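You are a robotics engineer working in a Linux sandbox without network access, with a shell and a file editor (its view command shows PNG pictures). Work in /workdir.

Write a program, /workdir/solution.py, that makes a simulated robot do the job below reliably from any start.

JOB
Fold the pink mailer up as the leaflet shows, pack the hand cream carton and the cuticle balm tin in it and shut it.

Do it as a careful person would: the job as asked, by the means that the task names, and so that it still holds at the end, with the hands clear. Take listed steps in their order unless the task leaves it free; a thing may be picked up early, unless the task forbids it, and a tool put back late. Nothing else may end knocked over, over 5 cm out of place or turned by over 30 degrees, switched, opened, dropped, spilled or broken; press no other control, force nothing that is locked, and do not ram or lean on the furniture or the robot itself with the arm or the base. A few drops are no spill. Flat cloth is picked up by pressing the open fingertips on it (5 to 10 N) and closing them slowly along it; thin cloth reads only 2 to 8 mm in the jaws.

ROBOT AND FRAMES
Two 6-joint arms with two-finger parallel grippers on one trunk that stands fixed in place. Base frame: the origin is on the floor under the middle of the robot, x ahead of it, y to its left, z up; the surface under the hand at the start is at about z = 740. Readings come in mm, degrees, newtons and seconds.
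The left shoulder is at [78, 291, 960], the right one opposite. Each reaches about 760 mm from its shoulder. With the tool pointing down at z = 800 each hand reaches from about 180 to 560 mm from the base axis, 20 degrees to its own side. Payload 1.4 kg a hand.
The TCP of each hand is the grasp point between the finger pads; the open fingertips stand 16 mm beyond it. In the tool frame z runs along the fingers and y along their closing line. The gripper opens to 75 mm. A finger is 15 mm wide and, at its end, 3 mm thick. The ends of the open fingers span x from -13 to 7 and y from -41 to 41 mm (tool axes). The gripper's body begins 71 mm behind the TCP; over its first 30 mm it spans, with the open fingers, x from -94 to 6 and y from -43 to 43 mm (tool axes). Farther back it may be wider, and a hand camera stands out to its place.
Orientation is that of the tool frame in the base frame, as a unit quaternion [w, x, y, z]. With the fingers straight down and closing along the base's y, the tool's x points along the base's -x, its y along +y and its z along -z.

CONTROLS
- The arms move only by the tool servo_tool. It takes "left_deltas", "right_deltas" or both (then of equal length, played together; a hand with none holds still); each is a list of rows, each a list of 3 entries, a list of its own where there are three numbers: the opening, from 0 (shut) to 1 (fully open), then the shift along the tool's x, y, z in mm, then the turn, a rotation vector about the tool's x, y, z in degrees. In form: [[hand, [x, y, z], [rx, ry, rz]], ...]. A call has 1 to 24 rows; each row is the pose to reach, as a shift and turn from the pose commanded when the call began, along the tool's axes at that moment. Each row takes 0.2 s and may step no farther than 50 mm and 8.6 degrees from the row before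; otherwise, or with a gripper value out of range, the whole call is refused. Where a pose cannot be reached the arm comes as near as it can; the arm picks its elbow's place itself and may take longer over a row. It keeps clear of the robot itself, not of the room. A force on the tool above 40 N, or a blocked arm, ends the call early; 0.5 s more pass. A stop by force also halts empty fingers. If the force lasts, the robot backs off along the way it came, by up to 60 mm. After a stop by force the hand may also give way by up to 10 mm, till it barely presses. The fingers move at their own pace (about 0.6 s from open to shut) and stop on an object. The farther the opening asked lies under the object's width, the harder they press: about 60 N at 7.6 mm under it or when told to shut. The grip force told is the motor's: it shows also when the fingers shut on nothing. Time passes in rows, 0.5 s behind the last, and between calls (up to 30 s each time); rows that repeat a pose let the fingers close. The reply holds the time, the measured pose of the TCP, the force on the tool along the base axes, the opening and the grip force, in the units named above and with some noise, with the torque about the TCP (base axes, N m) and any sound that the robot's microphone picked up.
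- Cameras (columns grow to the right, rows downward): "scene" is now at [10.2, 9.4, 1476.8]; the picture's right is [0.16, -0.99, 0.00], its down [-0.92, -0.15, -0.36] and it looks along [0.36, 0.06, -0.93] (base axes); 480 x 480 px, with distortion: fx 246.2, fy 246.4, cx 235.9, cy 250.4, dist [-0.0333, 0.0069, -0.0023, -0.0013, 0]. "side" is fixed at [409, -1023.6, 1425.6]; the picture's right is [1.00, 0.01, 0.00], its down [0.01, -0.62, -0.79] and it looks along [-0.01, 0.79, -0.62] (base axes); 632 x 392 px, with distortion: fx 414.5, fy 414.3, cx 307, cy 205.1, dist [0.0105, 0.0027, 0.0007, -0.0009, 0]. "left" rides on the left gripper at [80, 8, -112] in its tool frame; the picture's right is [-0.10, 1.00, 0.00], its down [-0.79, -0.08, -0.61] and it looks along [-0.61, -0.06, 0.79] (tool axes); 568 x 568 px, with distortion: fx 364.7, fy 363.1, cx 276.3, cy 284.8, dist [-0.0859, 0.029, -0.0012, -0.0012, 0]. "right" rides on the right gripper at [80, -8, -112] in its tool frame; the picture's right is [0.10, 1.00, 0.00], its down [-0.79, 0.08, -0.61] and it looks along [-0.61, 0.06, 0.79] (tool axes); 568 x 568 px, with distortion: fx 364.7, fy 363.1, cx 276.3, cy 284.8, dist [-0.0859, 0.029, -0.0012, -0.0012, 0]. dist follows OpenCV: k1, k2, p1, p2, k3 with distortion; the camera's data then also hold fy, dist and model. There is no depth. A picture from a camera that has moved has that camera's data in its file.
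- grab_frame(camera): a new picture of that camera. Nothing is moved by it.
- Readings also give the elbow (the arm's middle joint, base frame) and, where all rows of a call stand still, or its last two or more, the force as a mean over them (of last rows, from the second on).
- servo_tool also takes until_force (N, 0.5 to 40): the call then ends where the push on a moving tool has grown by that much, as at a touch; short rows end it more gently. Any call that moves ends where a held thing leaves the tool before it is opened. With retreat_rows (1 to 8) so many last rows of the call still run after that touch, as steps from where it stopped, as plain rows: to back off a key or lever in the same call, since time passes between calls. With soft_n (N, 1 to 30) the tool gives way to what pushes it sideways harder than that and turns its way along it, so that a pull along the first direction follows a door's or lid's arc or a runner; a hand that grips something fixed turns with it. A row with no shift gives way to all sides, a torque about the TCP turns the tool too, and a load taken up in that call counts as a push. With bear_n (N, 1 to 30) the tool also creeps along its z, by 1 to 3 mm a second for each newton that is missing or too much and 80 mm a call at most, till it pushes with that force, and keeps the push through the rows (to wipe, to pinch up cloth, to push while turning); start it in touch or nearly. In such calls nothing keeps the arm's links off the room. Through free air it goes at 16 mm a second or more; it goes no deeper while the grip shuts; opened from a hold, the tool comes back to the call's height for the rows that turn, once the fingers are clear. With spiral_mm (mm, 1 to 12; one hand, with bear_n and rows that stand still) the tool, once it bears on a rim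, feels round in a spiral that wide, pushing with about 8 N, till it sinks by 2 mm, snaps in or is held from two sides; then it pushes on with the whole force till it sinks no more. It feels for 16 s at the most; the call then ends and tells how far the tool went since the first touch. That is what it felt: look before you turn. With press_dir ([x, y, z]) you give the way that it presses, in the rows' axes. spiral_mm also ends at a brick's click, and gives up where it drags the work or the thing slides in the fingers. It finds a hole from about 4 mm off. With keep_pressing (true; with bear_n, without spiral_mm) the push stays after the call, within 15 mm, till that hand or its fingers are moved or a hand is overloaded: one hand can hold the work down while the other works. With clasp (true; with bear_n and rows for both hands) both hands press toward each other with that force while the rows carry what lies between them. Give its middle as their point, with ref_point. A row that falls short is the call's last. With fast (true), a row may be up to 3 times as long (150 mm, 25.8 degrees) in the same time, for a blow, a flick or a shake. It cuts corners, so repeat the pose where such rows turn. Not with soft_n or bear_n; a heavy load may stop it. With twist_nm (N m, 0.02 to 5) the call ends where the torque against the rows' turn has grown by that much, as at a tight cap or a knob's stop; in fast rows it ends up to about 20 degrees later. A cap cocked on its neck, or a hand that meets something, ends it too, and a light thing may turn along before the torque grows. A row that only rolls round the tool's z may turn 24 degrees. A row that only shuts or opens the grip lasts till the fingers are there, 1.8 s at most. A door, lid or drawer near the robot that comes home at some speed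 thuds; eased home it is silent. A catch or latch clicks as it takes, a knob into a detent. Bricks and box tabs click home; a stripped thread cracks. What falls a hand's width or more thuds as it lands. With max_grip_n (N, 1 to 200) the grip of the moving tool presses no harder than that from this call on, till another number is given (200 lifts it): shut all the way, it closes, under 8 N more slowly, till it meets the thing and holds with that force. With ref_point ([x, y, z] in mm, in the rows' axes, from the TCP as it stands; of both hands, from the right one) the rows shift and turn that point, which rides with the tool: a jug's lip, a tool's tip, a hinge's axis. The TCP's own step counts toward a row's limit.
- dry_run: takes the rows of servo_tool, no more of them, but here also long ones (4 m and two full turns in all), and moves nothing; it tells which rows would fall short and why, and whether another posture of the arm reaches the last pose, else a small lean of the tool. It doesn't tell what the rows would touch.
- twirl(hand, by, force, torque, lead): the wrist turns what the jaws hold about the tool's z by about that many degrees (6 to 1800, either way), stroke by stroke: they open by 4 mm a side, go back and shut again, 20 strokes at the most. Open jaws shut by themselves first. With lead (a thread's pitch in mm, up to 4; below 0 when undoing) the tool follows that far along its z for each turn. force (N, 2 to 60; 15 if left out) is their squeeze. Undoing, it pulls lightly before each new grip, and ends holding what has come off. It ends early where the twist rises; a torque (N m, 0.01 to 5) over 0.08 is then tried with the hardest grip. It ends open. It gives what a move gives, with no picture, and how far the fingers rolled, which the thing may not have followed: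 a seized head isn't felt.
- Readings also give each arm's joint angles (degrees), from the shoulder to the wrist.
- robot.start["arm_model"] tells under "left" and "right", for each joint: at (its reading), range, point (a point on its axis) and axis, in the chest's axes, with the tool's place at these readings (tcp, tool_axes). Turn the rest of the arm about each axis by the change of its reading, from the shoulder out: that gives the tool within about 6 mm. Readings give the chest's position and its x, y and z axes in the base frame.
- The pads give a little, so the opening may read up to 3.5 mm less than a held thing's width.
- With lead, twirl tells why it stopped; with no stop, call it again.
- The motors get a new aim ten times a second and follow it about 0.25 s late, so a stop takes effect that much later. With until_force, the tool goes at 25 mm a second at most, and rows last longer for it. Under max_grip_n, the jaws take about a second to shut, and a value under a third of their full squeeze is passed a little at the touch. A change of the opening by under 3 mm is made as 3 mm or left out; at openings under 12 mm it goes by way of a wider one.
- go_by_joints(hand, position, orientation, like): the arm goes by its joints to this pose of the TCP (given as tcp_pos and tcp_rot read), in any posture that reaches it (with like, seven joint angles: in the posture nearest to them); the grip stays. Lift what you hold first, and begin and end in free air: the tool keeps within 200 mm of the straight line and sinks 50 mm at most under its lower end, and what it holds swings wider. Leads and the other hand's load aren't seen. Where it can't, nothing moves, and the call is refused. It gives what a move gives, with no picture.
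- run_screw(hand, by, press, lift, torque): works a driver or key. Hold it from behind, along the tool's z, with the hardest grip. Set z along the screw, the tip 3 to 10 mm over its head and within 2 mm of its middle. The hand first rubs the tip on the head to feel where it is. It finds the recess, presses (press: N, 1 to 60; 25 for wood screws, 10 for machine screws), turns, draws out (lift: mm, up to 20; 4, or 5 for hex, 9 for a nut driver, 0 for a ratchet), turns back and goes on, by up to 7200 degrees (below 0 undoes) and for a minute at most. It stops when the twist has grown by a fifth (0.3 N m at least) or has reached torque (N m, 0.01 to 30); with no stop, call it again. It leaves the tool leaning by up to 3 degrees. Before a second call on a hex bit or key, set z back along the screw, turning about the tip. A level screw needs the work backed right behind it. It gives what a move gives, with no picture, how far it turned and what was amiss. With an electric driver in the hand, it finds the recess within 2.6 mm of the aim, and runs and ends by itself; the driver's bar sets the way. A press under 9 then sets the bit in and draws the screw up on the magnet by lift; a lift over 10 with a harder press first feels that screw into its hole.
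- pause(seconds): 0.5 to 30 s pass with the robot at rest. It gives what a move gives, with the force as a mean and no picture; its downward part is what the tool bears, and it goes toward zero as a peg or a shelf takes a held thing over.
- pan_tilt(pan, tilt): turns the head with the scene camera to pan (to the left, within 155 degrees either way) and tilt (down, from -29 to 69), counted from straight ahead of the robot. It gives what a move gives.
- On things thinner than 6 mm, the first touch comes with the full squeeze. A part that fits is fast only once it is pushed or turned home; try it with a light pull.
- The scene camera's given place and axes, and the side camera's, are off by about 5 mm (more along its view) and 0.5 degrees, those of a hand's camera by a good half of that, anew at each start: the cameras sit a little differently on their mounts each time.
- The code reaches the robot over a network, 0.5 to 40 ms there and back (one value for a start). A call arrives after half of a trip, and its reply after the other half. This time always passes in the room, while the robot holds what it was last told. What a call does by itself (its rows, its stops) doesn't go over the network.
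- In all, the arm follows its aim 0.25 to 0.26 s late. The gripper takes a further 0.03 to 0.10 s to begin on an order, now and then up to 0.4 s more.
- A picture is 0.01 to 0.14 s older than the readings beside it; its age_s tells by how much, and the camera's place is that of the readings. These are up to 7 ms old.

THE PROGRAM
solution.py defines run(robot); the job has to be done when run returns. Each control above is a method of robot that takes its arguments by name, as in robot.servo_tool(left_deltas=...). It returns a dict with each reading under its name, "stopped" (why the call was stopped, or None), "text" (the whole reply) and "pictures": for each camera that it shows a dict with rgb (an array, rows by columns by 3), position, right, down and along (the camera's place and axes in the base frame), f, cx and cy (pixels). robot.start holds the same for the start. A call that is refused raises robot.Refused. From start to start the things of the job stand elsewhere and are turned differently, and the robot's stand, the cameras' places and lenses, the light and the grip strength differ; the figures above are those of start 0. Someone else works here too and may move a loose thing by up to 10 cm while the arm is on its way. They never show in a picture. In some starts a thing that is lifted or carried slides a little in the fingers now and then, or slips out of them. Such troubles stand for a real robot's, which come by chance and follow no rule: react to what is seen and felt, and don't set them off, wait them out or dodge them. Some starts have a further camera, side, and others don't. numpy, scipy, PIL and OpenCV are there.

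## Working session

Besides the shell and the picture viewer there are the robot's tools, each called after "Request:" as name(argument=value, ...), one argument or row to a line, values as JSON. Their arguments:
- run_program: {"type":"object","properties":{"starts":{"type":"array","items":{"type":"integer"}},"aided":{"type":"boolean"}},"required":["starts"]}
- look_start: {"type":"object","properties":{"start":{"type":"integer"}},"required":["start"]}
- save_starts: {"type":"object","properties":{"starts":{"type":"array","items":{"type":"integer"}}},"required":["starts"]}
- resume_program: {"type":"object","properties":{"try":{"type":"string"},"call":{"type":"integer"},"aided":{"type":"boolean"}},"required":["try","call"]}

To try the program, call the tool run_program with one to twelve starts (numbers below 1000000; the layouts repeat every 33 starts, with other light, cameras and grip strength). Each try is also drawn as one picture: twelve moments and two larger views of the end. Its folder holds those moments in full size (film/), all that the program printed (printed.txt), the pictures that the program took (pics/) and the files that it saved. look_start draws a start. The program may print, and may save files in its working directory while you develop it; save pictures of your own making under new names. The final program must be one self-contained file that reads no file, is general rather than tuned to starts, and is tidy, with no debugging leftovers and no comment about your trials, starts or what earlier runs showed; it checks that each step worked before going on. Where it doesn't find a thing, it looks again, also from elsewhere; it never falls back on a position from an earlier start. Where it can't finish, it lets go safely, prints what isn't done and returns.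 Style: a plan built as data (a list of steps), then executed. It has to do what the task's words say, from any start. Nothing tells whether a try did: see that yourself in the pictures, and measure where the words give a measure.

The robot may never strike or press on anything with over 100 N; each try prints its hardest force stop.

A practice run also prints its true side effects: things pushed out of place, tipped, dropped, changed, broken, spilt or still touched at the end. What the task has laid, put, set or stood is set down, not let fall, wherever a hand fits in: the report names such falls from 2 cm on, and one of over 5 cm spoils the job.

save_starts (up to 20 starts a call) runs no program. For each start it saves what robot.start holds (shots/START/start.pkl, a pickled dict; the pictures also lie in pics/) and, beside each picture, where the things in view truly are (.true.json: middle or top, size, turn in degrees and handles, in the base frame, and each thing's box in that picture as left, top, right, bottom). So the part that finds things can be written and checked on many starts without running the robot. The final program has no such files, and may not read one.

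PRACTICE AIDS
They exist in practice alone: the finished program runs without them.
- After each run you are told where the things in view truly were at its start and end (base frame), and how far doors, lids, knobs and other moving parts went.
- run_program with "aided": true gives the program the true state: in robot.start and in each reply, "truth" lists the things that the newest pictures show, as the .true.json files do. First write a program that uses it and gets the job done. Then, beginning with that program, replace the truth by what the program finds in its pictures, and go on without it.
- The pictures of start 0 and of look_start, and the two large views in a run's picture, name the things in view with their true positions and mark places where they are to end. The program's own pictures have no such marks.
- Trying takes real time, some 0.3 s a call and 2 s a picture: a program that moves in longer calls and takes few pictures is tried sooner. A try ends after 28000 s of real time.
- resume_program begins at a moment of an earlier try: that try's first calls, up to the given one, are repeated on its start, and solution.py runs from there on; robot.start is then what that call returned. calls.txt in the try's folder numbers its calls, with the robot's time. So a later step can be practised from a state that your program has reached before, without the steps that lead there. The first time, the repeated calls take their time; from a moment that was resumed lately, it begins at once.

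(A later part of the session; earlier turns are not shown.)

```bash
cd /workdir; python3 - <<'E'
import json,glob,pickle,numpy as np
np.set_printoptions(precision=1,suppress=True,linewidth=150)
for f in glob.glob('shots/24/pics/*.true.json'):
    for t in json.load(open(f))['things']:
        if 'leaf' in t['name']: print(f,t)
# geometry in the blank frame
acc={}
for s in range(33):
    T={}
    for f in glob.glob(f'shots/{s}/pics/*.true.json'):
        for t in json.load(open(f))['things']: T[t['name']]=t
    m=T['pink mailer']; c=np.array(m['centre']); a=np.radians(m['yaw'])
    # make lid direction +v
    lid=T.get('pink mailer lid') or T.get('pink mailer back wall')
    if lid is None: print(s,'nolid'); continue
    d=np.array(lid['centre'])-c
    ang=np.degrees(np.arctan2(d[1],d[0]))
    a=np.radians(m['yaw']+round((ang-90-m['yaw'])/180)*180)
    R=np.array([[np.cos(a),np.sin(a),0],[-np.sin(a),np.cos(a),0],[0,0,1]])
    print(s,c[:2],'lid dir',round(ang), [round(x) for x in pickle.load(open(f'shots/{s}/start.pkl','rb'))['left_tcp_pos']],[round(x) for x in pickle.load(open(f'shots/{s}/start.pkl','rb'))['right_tcp_pos']])
    for n,t in T.items():
        if 'pivot' in t:
            acc.setdefault(n,[]).append(np.r_[R@(np.array(t['centre'])-c),R@(np.array(t['pivot'])-c),R@np.array(t['axis']),R@(np.array(t['handles'][0])-c) if 'handles' in t else [0,0,0],t['shut_open']])
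for n,v in acc.items(): print(n,len(v),np.mean(v,0))
E
```

```text
shots/24/pics/000_side.true.json {'name': 'leaflet', 'centre': [746.0, -239.0, 873.0], 'size': [420.0, 193.0, 265.0], 'yaw': -107.0, 'tilt': 0, 'foot_top_z': [740.0, 1005.0], 'box': [320, 0, 554, 159]}
shots/24/pics/000_scene.true.json {'name': 'leaflet', 'centre': [746.0, -239.0, 873.0], 'size': [420.0, 193.0, 265.0], 'yaw': -107.0, 'tilt': 0, 'foot_top_z': [740.0, 1005.0], 'box': [293, 100, 456, 230]}
shots/24/pics/000_right.true.json {'name': 'leaflet', 'centre': [746.0, -239.0, 873.0], 'size': [420.0, 193.0, 265.0], 'yaw': -107.0, 'tilt': 0, 'foot_top_z': [740.0, 1005.0], 'box': [228, 320, 563, 582]}
shots/24/pics/000_left.true.json {'name': 'leaflet', 'centre': [746.0, -239.0, 873.0], 'size': [420.0, 193.0, 265.0], 'yaw': -107.0, 'tilt': 0, 'foot_top_z': [740.0, 1005.0], 'box': [-21, 446, 20, 492]}
0 [294.  53.] lid dir 51 [295, 156, 980] [322, -83, 953]
1 [389.  54.] lid dir -3 [322, 535, 954] [306, -133, 982]
2 [328.  94.] lid dir -16 [346, 277, 953] [271, -24, 952]
3 nolid
4 [282.  25.] lid dir -28 [358, 224, 952] [278, -444, 996]
5 [ 439. -165.] lid dir 89 [327, 74, 954] [299, -260, 1018]
6 [371. -17.] lid dir -34 [315, 112, 953] [309, -125, 984]
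7 nolid
8 [415.  50.] lid dir -111 [306, 550, 954] [344, -497, 951]
9 [329. -16.] lid dir 35 [261, 80, 991] [298, -148, 1018]
10 [362. -14.] lid dir 109 [286, 173, 1001] [347, -501, 952]
11 [422. -22.] lid dir 36 [270, 455, 975] [286, -171, 1003]
12 [530. 100.] lid dir -145 [317, 238, 981] [318, -101, 953]
13 [ 467. -183.] lid dir 55 [272, 32, 954] [222, -609, 953]
14 [354. -42.] lid dir -108 [264, 68, 986] [252, -476, 990]
15 [300.  59.] lid dir 36 [370, 273, 951] [260, -86, 990]
16 nolid
17 [462. -70.] lid dir -153 [348, 496, 953] [342, -196, 952]
18 [431.  67.] lid dir 9 [238, 491, 1020] [316, -103, 952]
19 [480. -29.] lid dir -176 [326, 81, 953] [284, -175, 1008]
20 [461. -29.] lid dir 89 [261, 469, 985] [359, -163, 953]
21 [382. -12.] lid dir -123 [319, 94, 953] [308, -548, 954]
22 [444. -22.] lid dir 75 [363, 161, 953] [258, -86, 999]
23 nolid
24 nolid
25 [443.  91.] lid dir -26 [286, 169, 1014] [318, -102, 976]
26 nolid
27 [511. -17.] lid dir 131 [270, 454, 996] [256, -472, 997]
28 [454.  17.] lid dir 30 [256, 472, 1007] [252, -105, 1020]
29 [429.  98.] lid dir 11 [302, 247, 953] [267, -53, 953]
30 [485. -23.] lid dir -134 [344, 502, 954] [280, -182, 1020]
31 nolid
32 nolid
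pink mailer right front ear 18 [115.1 -86.4   0.   90.  -88.5   0.    0.   -1.    0.  134.5 -82.6   0.   90.    0. ]
pink mailer right outer wall 19 [125.1   0.3   0.   93.3   0.3   0.    0.   -1.    0.    0.    0.    0.   90.    0. ]
pink mailer right wall top 18 [159.9   0.3   0.  156.4   0.2   0.    0.   -1.    0.    0.    0.    0.   90.    0. ]
pink mailer front wall 18 [  0.  -87.7   0.   -0.1 -56.3   0.   -1.   -0.    0.    0.    0.    0.   90.    0. ]
pink mailer right inner wall 16 [194.2   0.1   0.  163.1   0.1   0.    0.   -1.    0.  217.3   0.1   0.   90.    0. ]
pink mailer left back ear 18 [-115.1   86.7    0.   -90.    88.8    0.    -0.     1.     0.  -134.6   82.6    0.    90.     0. ]
pink mailer back wall 23 [-0.2 88.2  0.  -0.1 56.5  0.   1.   0.   0.   0.   0.   0.  90.   0. ]
pink mailer left outer wall 22 [-125.     0.1    0.   -93.5    0.     0.    -0.     1.     0.     0.     0.     0.    90.     0. ]
pink mailer left lid wing 14 [-105.3  174.9    0.   -82.2  173.     0.    -0.     1.     0.  -128.2  186.3    0.    90.     0. ]
pink mailer lid 16 [ -0.2 174.6   0.   -0.2 119.7   0.    1.    0.    0.    0.    0.    0.   90.    0. ]
pink mailer left wall top 19 [-160.1    0.     0.  -156.3   -0.     0.    -0.     1.     0.     0.     0.     0.    90.     0. ]
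pink mailer right back ear 20 [114.6  86.9   0.   89.5  89.    0.    0.   -1.    0.  134.1  83.1   0.   90.    0. ]
pink mailer right lid wing 15 [105.1 175.1   0.   81.8 173.    0.    0.   -1.    0.  127.9 186.2   0.   90.    0. ]
pink mailer left inner wall 18 [-194.1    0.1    0.  -163.1    0.1    0.     0.     1.     0.  -217.4    0.1    0.    90.     0. ]
pink mailer left front ear 17 [-114.9  -86.6    0.   -89.8  -88.8    0.    -0.     1.     0.  -134.5  -82.7    0.    90.     0. ]
pink mailer tuck flap 12 [ -0.2 257.2   0.   -0.2 229.2   0.    1.    0.    0.   -0.4 277.3   0.   90.    0. ]
```

View /workdir/shots/8/pics/000_side.png

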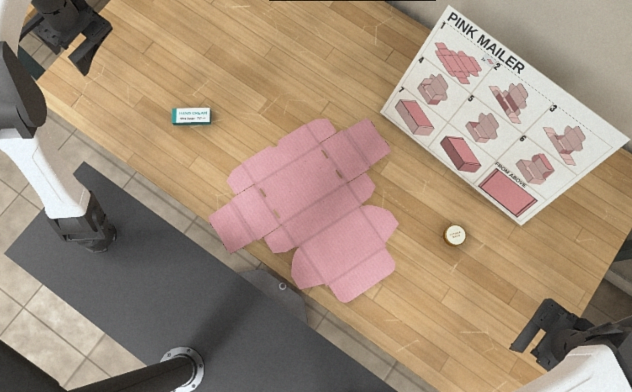

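```bash
cd /workdir; mkdir -p dev; cat > dev/base.py <<'E'
import numpy as np, cv2, pickle
from scipy.spatial.transform import Rotation as Rot
np.set_printoptions(precision=1,suppress=True,linewidth=160)
def unit(v):
    v=np.asarray(v,float); return v/np.linalg.norm(v)
def q2R(q): return Rot.from_quat([q[1],q[2],q[3],q[0]]).as_matrix()
def R2q(R):
    x,y,z,w=Rot.from_matrix(R).as_quat(); return [float(w),float(x),float(y),float(z)]
def frame(z,x):
    z=unit(z); x=np.asarray(x,float); x=unit(x-z*(x@z)); return np.c_[x,np.cross(z,x),z]
def pose(r,h): return np.array(r[h+'_tcp_pos']),q2R(r[h+'_tcp_rot'])
CAM_ALONG=unit([-0.61,0,0.79]); CAM_DOWN=unit([-0.79,0,-0.61]); CAM_AT=np.array([80,0,-112.])
def cam_pose(at,look,down):
    """tool pose with the camera at `at` looking to `look`"""
    a=unit(np.array(look,float)-at)
    R=frame(a,down)@frame(CAM_ALONG,CAM_DOWN).T
    return np.array(at,float)-R@CAM_AT,R
E
cat dev/base.py > solution.py; cat >> solution.py <<'E'
def run(robot):
    r=robot.start
    def go(h,p,R):
        try:
            r=robot.go_by_joints(hand=h,position=[float(x) for x in p],orientation=R2q(R))
            print(h,p,'->',r[h+'_tcp_pos'],r[h+'_joint angles'],r['stopped'])
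        except robot.Refused as e: print('refused',e)
    # leaflet of start 24
    c=np.array([746,-239,873.]); a=np.radians(-107); u=np.array([np.cos(a),np.sin(a),0]); n=np.array([u[1],-u[0],0]); n=unit(n*0.81+np.array([0,0,0.59]))
    print(n)
    up=np.cross(n,u); up*=np.sign(up[2])
    for du,dv,d in [(0,0,330),(-130,60,230),(0,60,230),(130,60,230),(130,-60,230),(0,-60,230),(-130,-60,230)]:
        t=c+u*du+up*dv
        p,R=cam_pose(t+n*d,t-up*0+up*d*0.33,up)
        go('right',p,R)
        r=robot.grab_frame(camera='right')
    print(r['text'])
E
```

```text
(no output)
```

Request:
run_program(
  starts=[24],
  aided=true,
)

```text
start 24: the program ran to its end; ended at 1 s after 14 calls; force stops 0; side effects: none; picture: runs/003_start24/film.png
truly, at the start (base frame, mm): pink mailer middle [428.0, 148.0, 741.0], turned -83.0 degrees; hand cream carton middle [557.0, 392.0, 750.0], turned 179.0 degrees; pink mailer inside top [432.0, 149.0, 743.0], turned -83.0 degrees; cuticle balm tin middle [505.0, -129.0, 749.0], turned -18.0 degrees; pink mailer left inner wall middle [406.0, 341.0, 741.0], turned to 0.0 degrees (shut 90.0, open 0.0); pink mailer left wall top middle [410.0, 307.0, 741.0], turned to 0.0 degrees (shut 90.0, open 0.0); pink mailer left front ear middle [329.0, 252.0, 741.0], turned to -0.0 degrees (shut 90.0, open 0.0); pink mailer left outer wall middle [414.0, 272.0, 741.0], turned to -0.0 degrees (shut 90.0, open 0.0); leaflet middle [746.0, -239.0, 873.0], turned -107.0 degrees; pink mailer right inner wall middle [450.0, -45.0, 741.0], turned to 0.0 degrees (shut 90.0, open 0.0)
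truly, at the end (base frame, mm): pink mailer middle [428.0, 148.0, 741.0], turned -83.0 degrees; hand cream carton middle [557.0, 392.0, 750.0], turned 179.0 degrees; pink mailer inside top [432.0, 149.0, 743.0], turned -83.0 degrees; cuticle balm tin middle [505.0, -129.0, 749.0], turned -18.0 degrees; leaflet middle [746.0, -239.0, 873.0], turned -107.0 degrees; pink mailer left inner wall middle [406.0, 341.0, 741.0], turned to 0.0 degrees (shut 90.0, open 0.0); pink mailer right inner wall middle [450.0, -45.0, 741.0], turned to 0.0 degrees (shut 90.0, open 0.0); pink mailer left wall top middle [410.0, 307.0, 741.0], turned to 0.0 degrees (shut 90.0, open 0.0); pink mailer right wall top middle [446.0, -11.0, 741.0], turned to 0.0 degrees (shut 90.0, open 0.0); pink mailer left front ear middle [329.0, 252.0, 741.0], turned to -0.0 degrees (shut 90.0, open 0.0); pink mailer left outer wall middle [414.0, 272.0, 741.0], turned to -0.0 degrees (shut 90.0, open 0.0); pink mailer right back ear middle [527.0, 44.0, 741.0], turned to 0.0 degrees (shut 90.0, open 0.0); pink mailer right lid wing middle [613.0, 63.0, 741.0], turned to 0.0 degrees (shut 90.0, open 0.0); pink mailer right outer wall middle [442.0, 24.0, 741.0], turned to -0.0 degrees (shut 90.0, open 0.0)
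truly, parts that move: pink mailer left inner wall turns from 90 (shut) to 0 (open) degrees: 0 at the start, 0 to 0 on the way, 0 at the end; pink mailer left wall top turns from 90 (shut) to 0 (open) degrees: 0 at the start, 0 to 0 on the way, 0 at the end; pink mailer left front ear turns from 90 (shut) to 0 (open) degrees: -0 at the start, -0 to -0 on the way, -0 at the end; pink mailer left outer wall turns from 90 (shut) to 0 (open) degrees: -0 at the start, -0 to -0 on the way, -0 at the end; pink mailer right inner wall turns from 90 (shut) to 0 (open) degrees: 0 at the start, 0 to 0 on the way, 0 at the end; pink mailer right wall top turns from 90 (shut) to 0 (open) degrees: 0 at the start, 0 to 0 on the way, 0 at the end; pink mailer right back ear turns from 90 (shut) to 0 (open) degrees: 0 at the start, 0 to 0 on the way, 0 at the end; pink mailer right lid wing turns from 90 (shut) to 0 (open) degrees: 0 at the start, 0 to 0 on the way, 0 at the end
[-0.8  0.2  0.6]
refused it found no way there; nothing moved
refused it found no way there; nothing moved
refused it found no way there; nothing moved
refused it found no way there; nothing moved
right [ 620.2 -336.5  913. ] -> [619.0, -331.5, 915.2] [-1.8, 46.0, 0.0, 58.9, 41.3, 97.9, 11.9] None
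refused it found no way there; nothing moved
refused it found no way there; nothing moved
taken
```

```bash
cd /workdir; ls runs/003_start24 runs/003_start24/*; cat runs/003_start24/calls.txt | head -20
```

```text
runs/003_start24/calls.txt
runs/003_start24/film.png
runs/003_start24/printed.txt
runs/003_start24/solution.py

runs/003_start24:
calls.txt
film
film.png
pics
printed.txt
solution.py

runs/003_start24/film:
00_0s.png
01_0s.png
02_0s.png
03_0s.png
04_0s.png
05_0s.png
06_1s.png
07_1s.png
08_1s.png
09_1s.png
10_1s.png
11_1s.png

runs/003_start24/pics:
000_left.json
000_left.png
000_right.json
000_right.png
000_scene.json
000_scene.png
000_side.json
000_side.png
002_right.json
002_right.png
004_right.json
004_right.png
006_right.json
006_right.png
008_right.json
008_right.png
010_right.json
010_right.png
012_right.json
012_right.png
014_right.json
014_right.png
1 0.1 s grab_frame
2 0.1 s grab_frame
3 0.2 s grab_frame
4 0.3 s grab_frame
5 1.2 s go_by_joints
6 1.3 s grab_frame
7 1.3 s grab_frame
8 1.4 s grab_frame
```

View /workdir/runs/003_start24/pics/010_right.png

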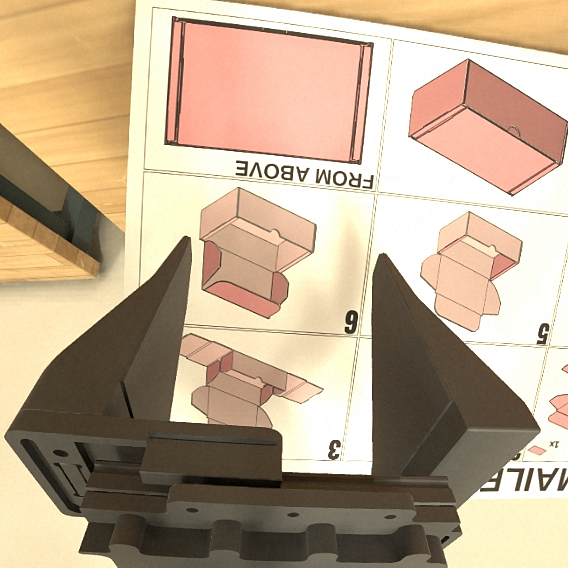

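```bash
cd /workdir; cat > dev/kin.py <<'E'
JI=[0,1,3,4,5,6]
def rodr(a,t):
    K=np.array([[0,-a[2],a[1]],[a[2],0,-a[0]],[-a[1],a[0],0]]); return np.eye(3)+np.sin(t)*K+(1-np.cos(t))*K@K
class Kin:
    def __init__(s,start,h):
        m=start['arm_model'][h]; c=np.array(start['chest position']); A=np.array(start['chest axes']).T
        s.at=np.array(m['at'])[JI]; s.rng=np.array(m['range'])[JI]
        s.pt=np.array(m['point'])[JI]@A.T+c; s.ax=np.array([unit(a) for a in np.array(m['axis'])[JI]])@A.T
        s.tcp=A@np.array(m['tcp'])+c; u,_,v=np.linalg.svd(A@np.array(m['tool_axes']).T); s.R=u@v
    def fk(s,q,full=False):
        R=np.eye(3); t=np.zeros(3); P=[];X=[]
        for i in range(6):
            P.append(R@s.pt[i]+t); X.append(R@s.ax[i])
            Q=rodr(s.ax[i],np.radians(q[i]-s.at[i])); t=t+R@(s.pt[i]-Q@s.pt[i]); R=R@Q
        if full: return R@s.tcp+t,R@s.R,np.array(P),np.array(X)
        return R@s.tcp+t,R@s.R
    def ik(s,p,R,q0,margin=0,it=40):
        q=np.array(q0,float)
        for _ in range(it):
            p1,R1,P,X=s.fk(q,True)
            e=np.r_[p-p1,150*Rot.from_matrix(R@R1.T).as_rotvec()]
            if np.linalg.norm(e)<0.05: break
            J=np.r_[np.cross(X,p1-P).T,150*X.T]
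            d=np.degrees(np.linalg.solve(J.T@J+30*np.eye(6),J.T@e)); d*=min(1,25/np.abs(d).max())
            q=np.clip(q+d,s.rng[:,0]+margin,s.rng[:,1]-margin)
        return q,np.linalg.norm(e)
E
cat > dev/t1.py <<'E'
exec(open('dev/base.py').read()); exec(open('dev/kin.py').read())
st=pickle.load(open('shots/24/start.pkl','rb'))
K=Kin(st,'right')
for q in [[0,0,90,0,90,0],[0,0,90,88,90,0],[0,45,90,0,90,0]]:
    p,R,P,X=K.fk(q,True); print(q,p);print(R);print(np.c_[P,X])
c=np.array([746,-239,873.]); a=np.radians(-107); u=np.array([np.cos(a),np.sin(a),0]); n=np.array([u[1],-u[0],0]); n=unit(n*0.81+np.array([0,0,0.59]))
up=np.cross(n,u); up*=np.sign(up[2])
for du,dv,d in [(0,0,330),(-130,60,230),(0,60,230),(130,60,230),(130,-60,230),(0,-60,230),(-130,-60,230)]:
    t=c+u*du+up*dv
    p,R=cam_pose(t+n*d,t-up*0+up*d*0.33,up)
    print(p,K.ik(p,R,[0,30,80,0,90,0]))
E
python3 dev/t1.py
```

```text
[0, 0, 90, 0, 90, 0] [ 565.4 -299.7 1240. ]
[[ 0. -0.  1.]
 [-0.  1.  0.]
 [-1. -0.  0.]]
[[  60.1 -299.9  919.1    0.     0.     1. ]
 [  80.1 -299.8  960.    -0.     1.     0. ]
 [  80.2 -299.9 1224.    -0.     1.     0. ]
 [ 325.1 -299.8 1284.    -0.     1.     0. ]
 [ 399.2 -299.7 1323.5   -0.    -0.    -1. ]
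 [ 434.5 -299.7 1284.1    1.     0.     0. ]]
[0, 0, 90, 88, 90, 0] [ 289.6 -299.8 1042.4]
[[-1. -0.  0.]
 [-0.  1. -0.]
 [-0. -0. -1.]]
[[  60.1 -299.9  919.1    0.     0.     1. ]
 [  80.1 -299.8  960.    -0.     1.     0. ]
 [  80.2 -299.9 1224.    -0.     1.     0. ]
 [ 325.1 -299.8 1284.    -0.     1.     0. ]
 [ 367.1 -299.8 1211.5   -1.    -0.    -0. ]
 [ 329.  -299.8 1174.8    0.    -0.    -1. ]]
[0, 45, 90, 0, 90, 0] [ 621.3 -299.7  814.9]
[[-0.7 -0.   0.7]
 [-0.   1.   0. ]
 [-0.7 -0.  -0.7]]
[[  60.1 -299.9  919.1    0.     0.     1. ]
 [  80.1 -299.8  960.    -0.     1.     0. ]
 [ 266.8 -299.8 1146.6   -0.     1.     0. ]
 [ 482.5 -299.7 1015.9   -0.     1.     0. ]
 [ 562.8 -299.7  991.4   -0.7   -0.    -0.7]
 [ 559.8 -299.7  938.6    0.7    0.    -0.7]]
[ 614.6 -198.8 1020.3] (array([ 13.3,  63.5,   2. ,  83. , 106.6,  25.6]), np.float64(21.6319160922538))
[ 763.7 -108.5 1010. ] (array([ 17.7,  58.1,  30. ,  56.1, 108.8,  28. ]), np.float64(143.9770811038283))
[ 725.7 -232.8 1010. ] (array([  7.8,  54.5,  32.6,  56.5, 103.6,  20.1]), np.float64(89.34672313645991))
[ 687.7 -357.1 1010. ] (array([-4.1, 50.9, 36.1, 54.3, 97.2, 10.3]), np.float64(50.37091404554683))
[ 620.2 -336.5  913. ] (array([-2.3, 46.6, 58.3, 41.5, 98.3, 12.3]), np.float64(0.0036182058068384166))
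[ 658.2 -212.1  913. ] (array([ 10.9,  76.3,   2. ,  70.6, 105.4,  23.5]), np.float64(9.095571240152175))
[696.2 -87.8 913. ] (array([ 21.5,  61.6,  36.3,  47.4, 110.3,  31.7]), np.float64(61.5922006857669))
```

```bash
cd /workdir; cat dev/base.py dev/kin.py > solution.py; cat >> solution.py <<'E'
def run(robot):
    r=robot.start
    K={h:Kin(r,h) for h in ('left','right')}
    def go(h,p,R):
        try:
            r=robot.go_by_joints(hand=h,position=[float(x) for x in p],orientation=R2q(R))
            print(h,p,'->',r[h+'_tcp_pos'],r[h+'_joint angles'],r['stopped'])
        except robot.Refused as e: print('refused',e)
    c=np.array([746,-239,873.]); a=np.radians(-107); u=np.array([np.cos(a),np.sin(a),0]); n=np.array([u[1],-u[0],0]); n=unit(n*0.81+np.array([0,0,0.59]))
    up=np.cross(n,u); up*=np.sign(up[2])
    for at,t in [([430,-180,1040],c+up*130),([500,-150,1050],c-u*100+up*160),([480,-280,1050],c+u*100+up*160),([520,-130,1000],c-u*100+up*40)]:
        for k in range(20):
            p,R=cam_pose(np.array(at,float)+[-5*k,0,0],t,up)
            q,e=K['right'].ik(p,R,[0,30,80,0,90,0],2)
            if e<1: break
        go('right',p,R)
        r=robot.grab_frame(camera='right')
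    go('right',[300,-350,950],frame([0,0,-1],[-1,0,0]))
    for at,t in [([330,160,1130],[470,160,740]),([330,260,980],[450,260,740]),([470,160,1000],[620,160,740]),([330,60,980],[450,60,740])]:
        p,R=cam_pose(np.array(at,float),np.array(t)+[60,0,0],[1,0,0])
        go('left',p,R)
        r=robot.grab_frame(camera='left')
    print(r['text'])
E
```

```text
(no output)
```

Request:
run_program(
  starts=[24],
  aided=true,
)

```text
start 24: the program ran to its end; ended at 9 s after 17 calls; force stops 0; side effects: none; picture: runs/004_start24/film.png
truly, at the start (base frame, mm): pink mailer middle [428.0, 148.0, 741.0], turned -83.0 degrees; hand cream carton middle [557.0, 392.0, 750.0], turned 179.0 degrees; pink mailer inside top [432.0, 149.0, 743.0], turned -83.0 degrees; cuticle balm tin middle [505.0, -129.0, 749.0], turned -18.0 degrees; pink mailer left inner wall middle [406.0, 341.0, 741.0], turned to 0.0 degrees (shut 90.0, open 0.0); pink mailer left wall top middle [410.0, 307.0, 741.0], turned to 0.0 degrees (shut 90.0, open 0.0); pink mailer left front ear middle [329.0, 252.0, 741.0], turned to -0.0 degrees (shut 90.0, open 0.0); pink mailer left outer wall middle [414.0, 272.0, 741.0], turned to -0.0 degrees (shut 90.0, open 0.0); leaflet middle [746.0, -239.0, 873.0], turned -107.0 degrees; pink mailer right inner wall middle [450.0, -45.0, 741.0], turned to 0.0 degrees (shut 90.0, open 0.0)
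truly, at the end (base frame, mm): pink mailer middle [428.0, 148.0, 741.0], turned -83.0 degrees; hand cream carton middle [557.0, 392.0, 750.0], turned 179.0 degrees; pink mailer inside top [432.0, 149.0, 743.0], turned -83.0 degrees; cuticle balm tin middle [505.0, -129.0, 749.0], turned -18.0 degrees; pink mailer right outer wall middle [442.0, 24.0, 741.0], turned to -0.0 degrees (shut 90.0, open 0.0); pink mailer right front ear middle [355.0, 24.0, 741.0], turned to -0.0 degrees (shut 90.0, open 0.0); pink mailer right wall top middle [446.0, -11.0, 741.0], turned to 0.0 degrees (shut 90.0, open 0.0); pink mailer front wall middle [341.0, 138.0, 741.0], turned to 0.0 degrees (shut 90.0, open 0.0); pink mailer right inner wall middle [450.0, -45.0, 741.0], turned to 0.0 degrees (shut 90.0, open 0.0); pink mailer right back ear middle [527.0, 44.0, 741.0], turned to 0.0 degrees (shut 90.0, open 0.0); pink mailer back wall middle [515.0, 158.0, 741.0], turned to -0.0 degrees (shut 90.0, open 0.0); pink mailer right lid wing middle [613.0, 63.0, 741.0], turned to 0.0 degrees (shut 90.0, open 0.0); pink mailer left front ear middle [329.0, 252.0, 741.0], turned to -0.0 degrees (shut 90.0, open 0.0); pink mailer left outer wall middle [414.0, 272.0, 741.0], turned to -0.0 degrees (shut 90.0, open 0.0); pink mailer lid middle [601.0, 168.0, 741.0], turned to -0.0 degrees (shut 90.0, open 0.0); pink mailer left back ear middle [501.0, 272.0, 741.0], turned to 0.0 degrees (shut 90.0, open 0.0)
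truly, parts that move: pink mailer left inner wall turns from 90 (shut) to 0 (open) degrees: 0 at the start, 0 to 0 on the way, 0 at the end; pink mailer left wall top turns from 90 (shut) to 0 (open) degrees: 0 at the start, 0 to 0 on the way, 0 at the end; pink mailer left front ear turns from 90 (shut) to 0 (open) degrees: -0 at the start, -0 to -0 on the way, -0 at the end; pink mailer left outer wall turns from 90 (shut) to 0 (open) degrees: -0 at the start, -0 to -0 on the way, -0 at the end; pink mailer right inner wall turns from 90 (shut) to 0 (open) degrees: 0 at the start, 0 to 0 on the way, 0 at the end; pink mailer right wall top turns from 90 (shut) to 0 (open) degrees: 0 at the start, 0 to 0 on the way, 0 at the end; pink mailer right back ear turns from 90 (shut) to 0 (open) degrees: 0 at the start, 0 to 0 on the way, 0 at the end; pink mailer right outer wall turns from 90 (shut) to 0 (open) degrees: -0 at the start, -0 to -0 on the way, -0 at the end
right [ 562.3 -207.4 1013.8] -> [559.8, -202.9, 1003.8] [14.0, 25.7, 0.0, 74.6, 39.7, 104.8, 21.2] None
right [ 635.6 -156.9 1027.2] -> [638.2, -160.1, 1037.2] [14.2, 46.8, 0.0, 35.8, 50.7, 97.5, 20.3] None
right [ 611.4 -312.9 1025.7] -> [611.0, -315.7, 1023.4] [0.0, 35.7, 0.0, 55.6, 46.1, 98.6, 12.4] None
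right [ 629.3 -138.1  953.6] -> [632.9, -136.8, 966.5] [16.3, 58.3, 0.0, 25.9, 58.7, 97.1, 22.6] None
right [300, -350, 950] -> [300.2, -349.8, 949.9] [-9.7, 5.8, 0.0, 105.8, 70.4, 90.3, -9.6] None
refused it found no way there; nothing moved
left [408.4 260.  866.9] -> [412.6, 258.9, 871.5] [5.9, 30.9, 0.0, 90.0, 58.5, 89.8, 5.2] None
refused it found no way there; nothing moved
left [408.4  60.  866.9] -> [407.4, 57.4, 871.0] [31.7, 45.9, 0.0, 65.2, 68.6, 89.5, 30.6] None
taken
```

```bash
cd /workdir; ls runs/004_start24/pics/*.png; python3 - <<'E'
from PIL import Image
import glob
f=sorted(glob.glob('runs/004_start24/pics/*right.png'))[1:]
W=Image.new('RGB',(1136*1,700))
W=Image.new('RGB',(1704,1140))
for i,x in enumerate(f[:4]):
    W.paste(Image.open(x).rotate(180).crop((0,188,568,568)).resize((852,570),Image.LANCZOS),((i%2)*852,(i//2)*570))
W.save('v.png')
E
```

```text
runs/004_start24/pics/000_left.png
runs/004_start24/pics/000_right.png
runs/004_start24/pics/000_scene.png
runs/004_start24/pics/000_side.png
runs/004_start24/pics/002_right.png
runs/004_start24/pics/004_right.png
runs/004_start24/pics/006_right.png
runs/004_start24/pics/008_right.png
runs/004_start24/pics/012_left.png
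runs/004_start24/pics/014_left.png
runs/004_start24/pics/016_left.png
runs/004_start24/pics/018_left.png
```

View /workdir/v.png

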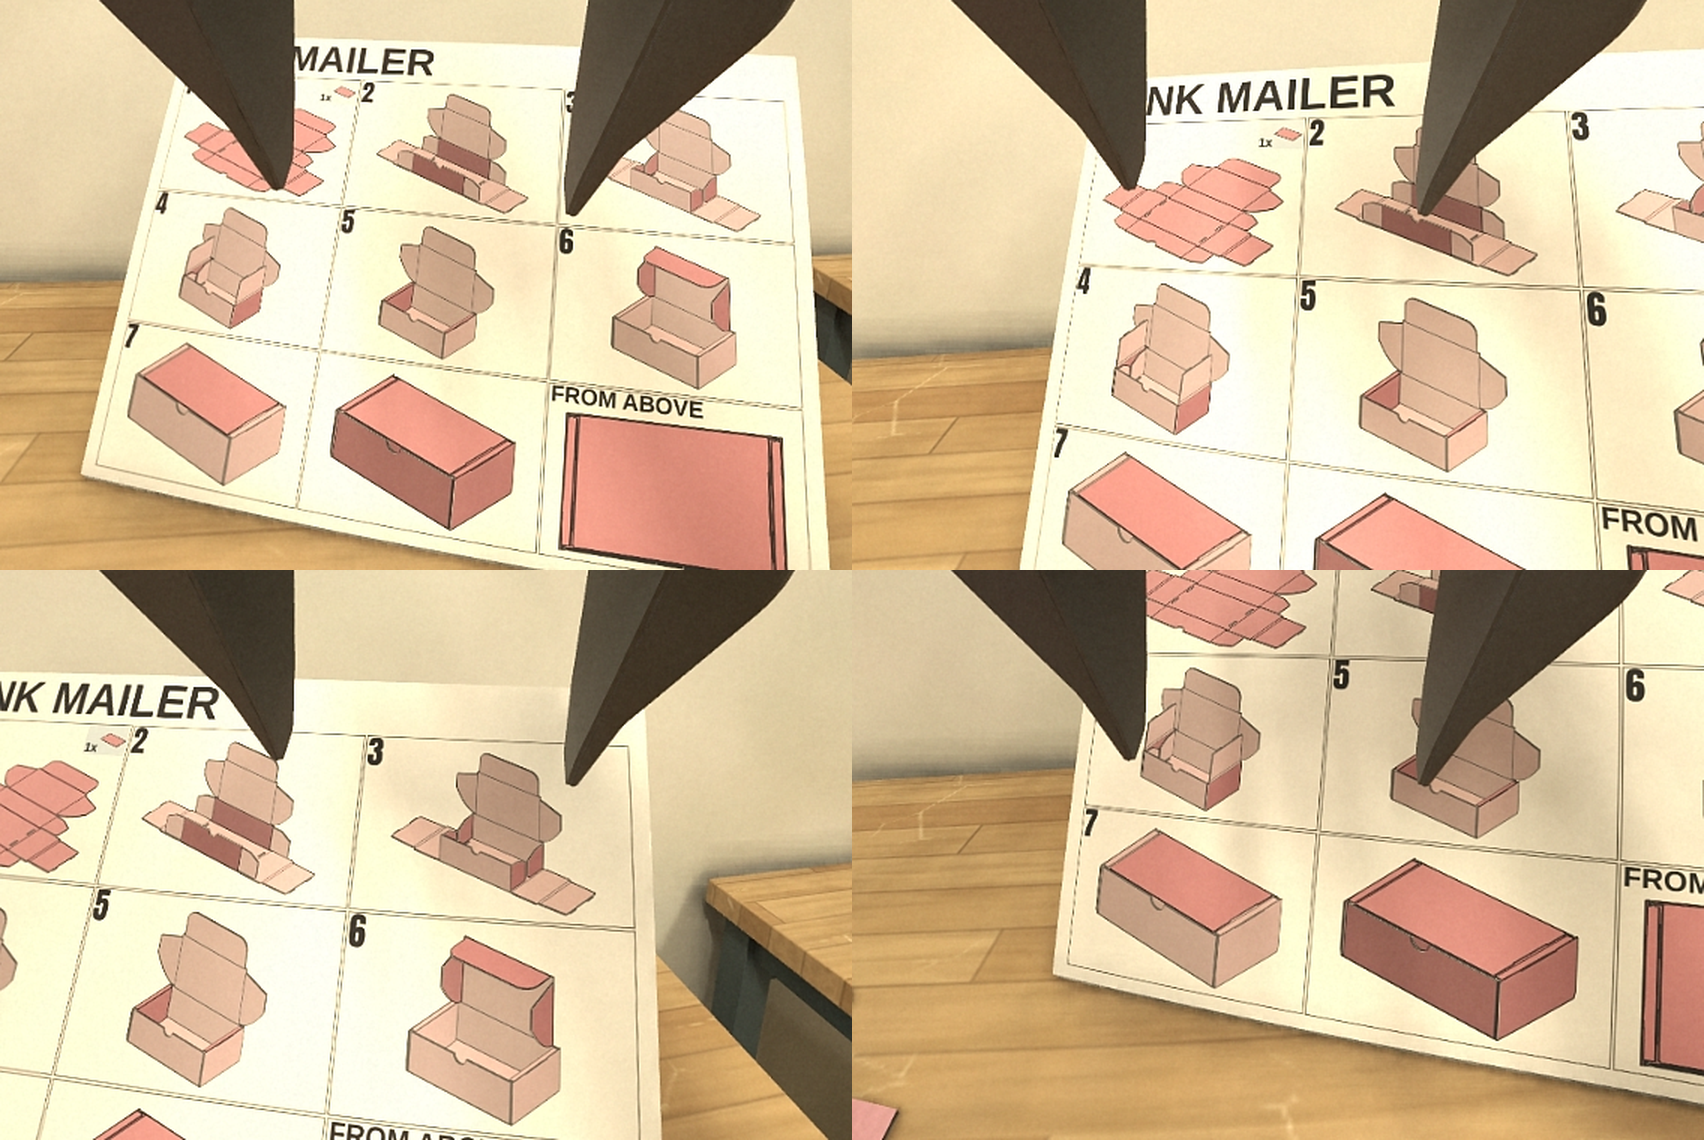

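```bash
cd /workdir; python3 - <<'E'
from PIL import Image
W=Image.new('RGB',(1704,852))
for i,x in enumerate(['014','018']):
    W.paste(Image.open(f'runs/004_start24/pics/{x}_left.png').resize((852,852),Image.LANCZOS),((i%2)*852,0))
W.save('v.png')
E
```

```text
(no output)
```

View /workdir/v.png

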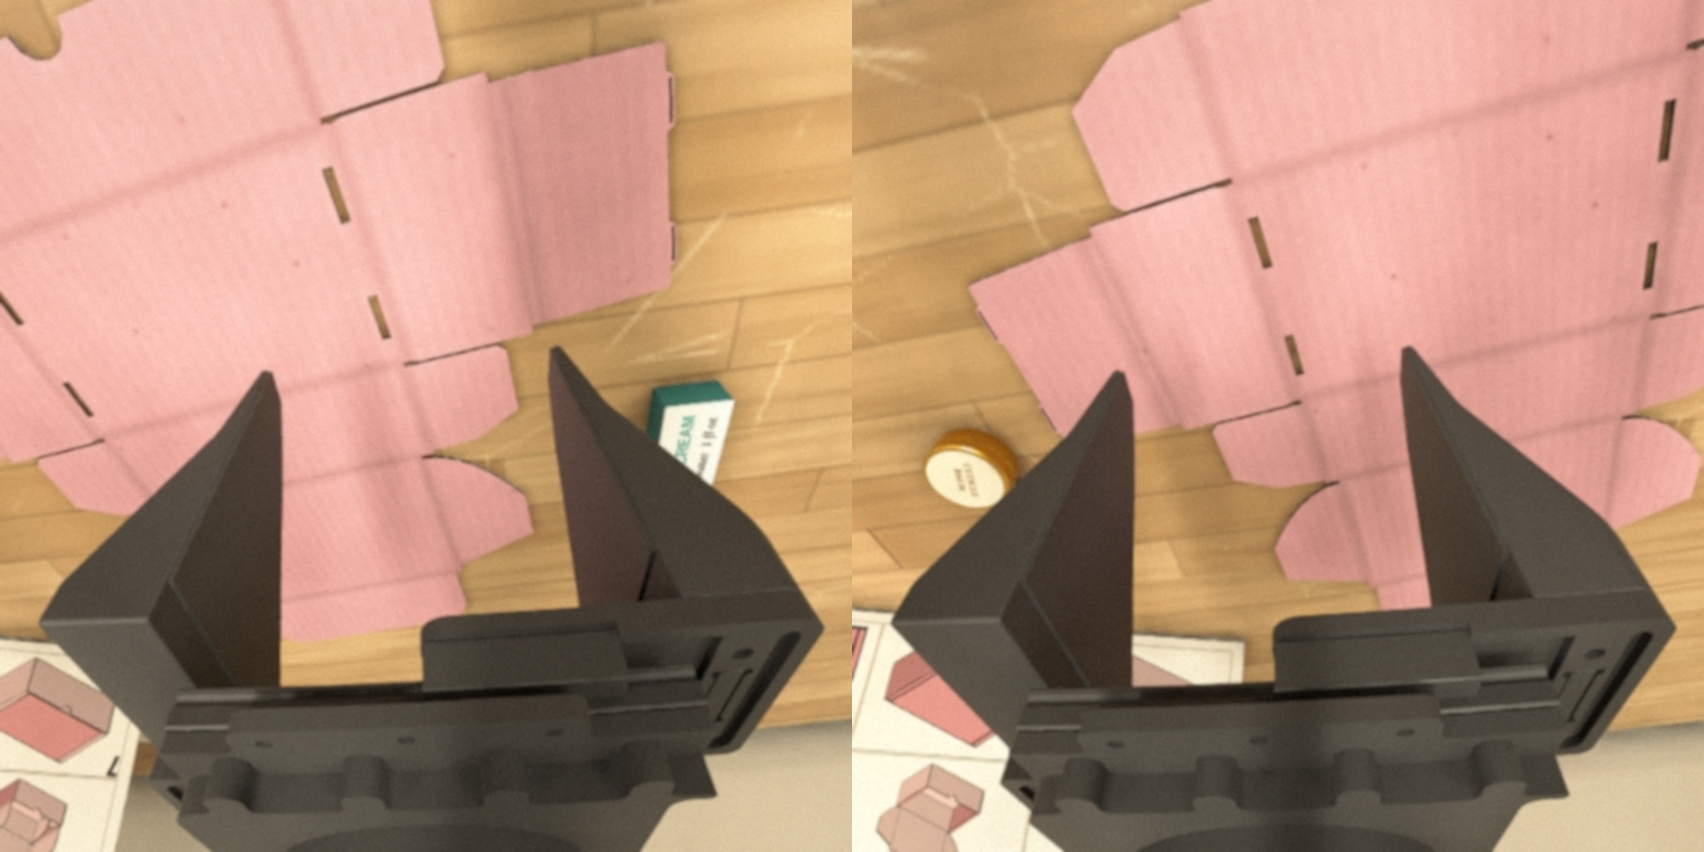

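```bash
cd /workdir; cat > dev/cam.py <<'E'
def cam_of(pic):
    u,_,v=np.linalg.svd(np.c_[pic['right'],pic['down'],pic['along']])
    return np.array(pic['position'],float),u@v
def project(pic,P,cam=None):
    c,R=cam or cam_of(pic)
    X=(np.asarray(P,float)-c)@R
    z=np.maximum(X[...,2],1e-3); x=X[...,0]/z; y=X[...,1]/z
    k1,k2,p1,p2,k3=pic.get('dist',[0]*5); r2=np.minimum(x*x+y*y,3.0); g=1+r2*(k1+r2*(k2+r2*k3))
    return np.stack([pic['cx']+pic['f']*(x*g+2*p1*x*y+p2*(r2+2*x*x)),pic['cy']+pic.get('fy',pic['f'])*(y*g+p1*(r2+2*y*y)+2*p2*x*y)],-1)
def rays(pic,px,cam=None):
    c,R=cam or cam_of(pic)
    Km=np.array([[pic['f'],0,pic['cx']],[0,pic.get('fy',pic['f']),pic['cy']],[0,0,1]])
    n=cv2.undistortPoints(np.asarray(px,float).reshape(-1,1,2),Km,np.array(pic.get('dist',[0]*5),float)).reshape(-1,2)
    return np.c_[n,np.ones(len(n))]@R.T
def on_plane(pic,px,z,cam=None):
    c,R=cam or cam_of(pic); d=rays(pic,px,(c,R)); return c+d*((z-c[2])/d[:,2])[:,None]
def Rz(a): return rodr([0,0,1],np.radians(a))
E
cat > dev/util.py <<'E'
import json,glob
from PIL import Image
for _f in ('base','kin','cam'): exec(open(f'/workdir/dev/{_f}.py').read())
def truth(s):
    T={}
    for f in glob.glob(f'/workdir/shots/{s}/pics/*.true.json'):
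        for t in json.load(open(f))['things']: T[t['name']]=t
    return T
def start(s): return pickle.load(open(f'/workdir/shots/{s}/start.pkl','rb'))
def loadpic(f):
    d=json.load(open(f[:-4]+'.json')); d['rgb']=np.array(Image.open(f).convert('RGB')); return d
def true_pose(s):
    T=truth(s); m=T['pink mailer']; return np.array(m['centre'][:2]+[740.]),m['yaw']
E
cat > dev/t2.py <<'E'
exec(open('dev/util.py').read())
U,V=np.meshgrid(np.arange(-240,240,.5),np.arange(300,-135,-.5))
G=np.stack([U,V,0*U+3],-1)
def pink(im):
    im=im.astype(np.float32); r,g,b=im[...,0],im[...,1],im[...,2]
    return (r+b-2*g)/(r+g+b+30)
acc=[]
for s in range(33):
    st=start(s); c,a=true_pose(s)
    for cam in ('side','scene'):
        p=st['pictures'][cam]; px=project(p,G@Rz(a).T+c).astype(np.float32)
        im=cv2.remap(p['rgb'],px[...,0],px[...,1],cv2.INTER_CUBIC)
        acc.append(im)
P=[pink(i) for i in acc]
med=np.median(P,0)
out=[];sh=[]
for im,p in zip(acc,P):
    w=np.eye(2,3,dtype=np.float32)
    try:
        cc,w=cv2.findTransformECC(cv2.GaussianBlur(np.clip(med,0,.1),(0,0),3),cv2.GaussianBlur(np.clip(p,0,.1),(0,0),3),w,cv2.MOTION_AFFINE)
    except Exception: continue
    if cc>.9:
        out.append(cv2.warpAffine(im,w,im.shape[1::-1],flags=cv2.WARP_INVERSE_MAP+cv2.INTER_CUBIC))
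print(len(out))
m=np.median(out,0).astype(np.uint8)
Image.fromarray(m).save('dev/avg.png')
m=m.copy()
for u in range(-240,240,20): cv2.line(m,((u+240)*2,0),((u+240)*2,900),(0,0,255) if u%100==0 else (120,120,255),1)
for v in range(-120,300,20): cv2.line(m,(0,(300-v)*2),(960,(300-v)*2),(0,0,255) if v%100==0 else (120,120,255),1)
Image.fromarray(m).save('v.png')
E
python3 dev/t2.py
```

```text
49
```

View /workdir/v.png

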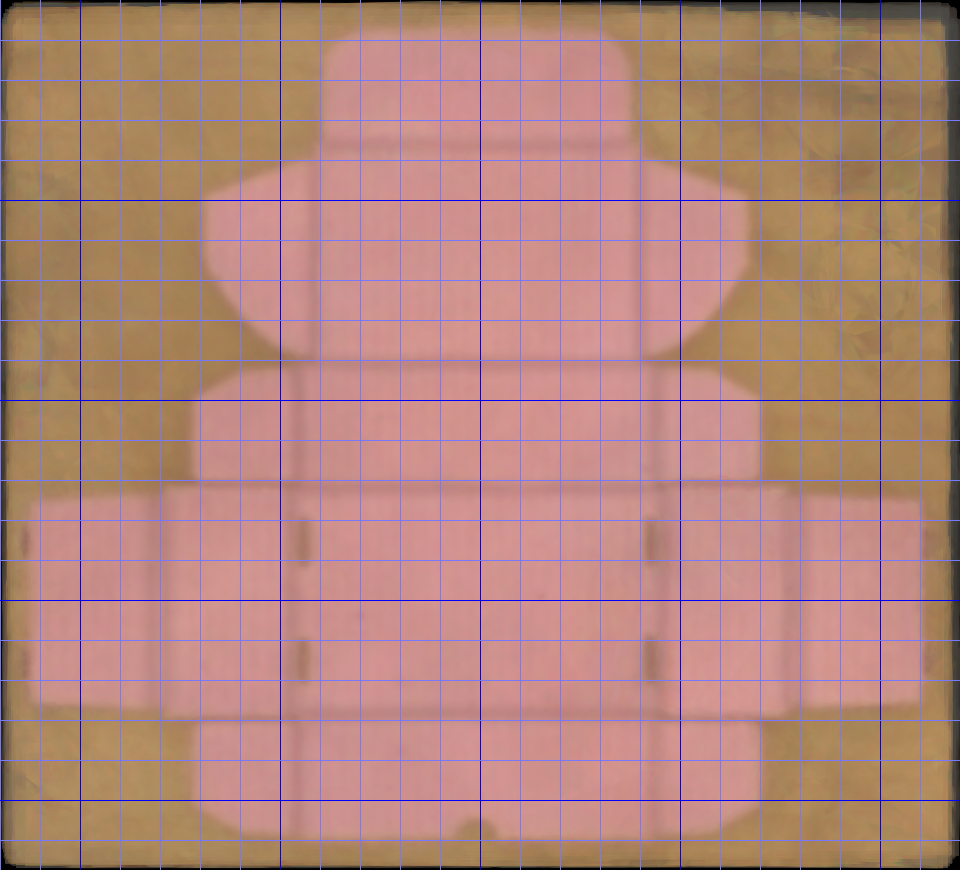

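```bash
cd /workdir; cat > dev/mot0.py <<'E'
class Bot:
    def __init__(s,robot):
        s.rb=robot; s.r=dict(robot.start); s.K={h:Kin(robot.start,h) for h in ('left','right')} if 'arm_model' in robot.start else None
        s.cmd={h:pose(s.r,h) for h in ('left','right')}; s.g={h:s.r[h+'_gripper_width']/75 for h in ('left','right')}
    def upd(s,r): s.r.update(r); return r
    def q(s,h): return np.array(s.r[h+'_joint angles'])[JI]
    def goj(s,h,p,R):
        s.upd(s.rb.go_by_joints(hand=h,position=[float(x) for x in p],orientation=R2q(R))); s.cmd[h]=(np.array(p,float),R)
    def move(s,h,p,R=None,g=None,step=25,n=None,**kw):
        p0,R0=s.cmd[h]; R=R0 if R is None else R; p=np.array(p,float)
        if g is not None: s.g[h]=g
        rv=np.degrees(Rot.from_matrix(R0.T@R).as_rotvec()); d=R0.T@(p-p0)
        n=n or int(max(1,np.ceil(np.linalg.norm(d)/step),np.ceil(np.linalg.norm(rv)/8)))
        rows=[[s.g[h],list(map(float,d*(i+1)/n)),list(map(float,rv*(i+1)/n))] for i in range(n)]
        r=s.upd(s.rb.servo_tool(**{h+'_deltas':rows},**kw)); s.cmd[h]=(p,R); return r
    def show(s,h,tag=''):
        p,R=pose(s.r,h); print(tag,h,'cmd',s.cmd[h][0],'err',p-s.cmd[h][0],np.degrees(Rot.from_matrix(R@s.cmd[h][1].T).as_rotvec()),'F',s.r[h+'_wrist_force'],s.r['stopped'])
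E
cat dev/base.py dev/kin.py dev/cam.py dev/mot0.py > solution.py; cat >> solution.py <<'E'
import time
def run(robot):
    B=Bot(robot); D=frame([0,0,-1],[-1,0,0])
    t0=time.time()
    B.goj('right',[400,-80,880],D); B.show('right')
    r=B.move('right',[400,-60,880]); print(r['text'],list(r), list(r['pictures']))
    for d in [[20,0,0],[20,0,0],[-5,0,0],[-5,0,0],[-5,0,0],[-25,0,0],[0,0,-20],[0,0,5],[0,0,5],[0,0,10],[0,-10,0],[0,10,0],[0,2,0],[0,2,0],[0,2,0],[0,-6,0]]:
        B.move('right',B.cmd['right'][0]+d); B.show('right',d)
    print(time.time()-t0)
    tgt=np.array([410,-60,915.])
    at=np.array([400,160,930.])
    p,R=cam_pose(at,tgt+[0,0,110],[0,0,1]); print(p,B.K['left'].ik(p,R,B.q('left')))
    B.goj('left',p+[0,60,0],R); B.move('left',p); B.show('left')
    for a,g in [(0,1),(0,0),(90,0),(90,1),(45,0),(-90,0),(-90,1)]:
        B.move('right',[400,-60,880],Rz(a)@D,g=g); B.move('right',[400,-60,880],n=3)
        B.upd(robot.grab_frame(camera='left')); B.show('right',a)
        pickle.dump(B.r,open(f'g_{a}_{g}.pkl','wb'))
E
```

```text
(no output)
```

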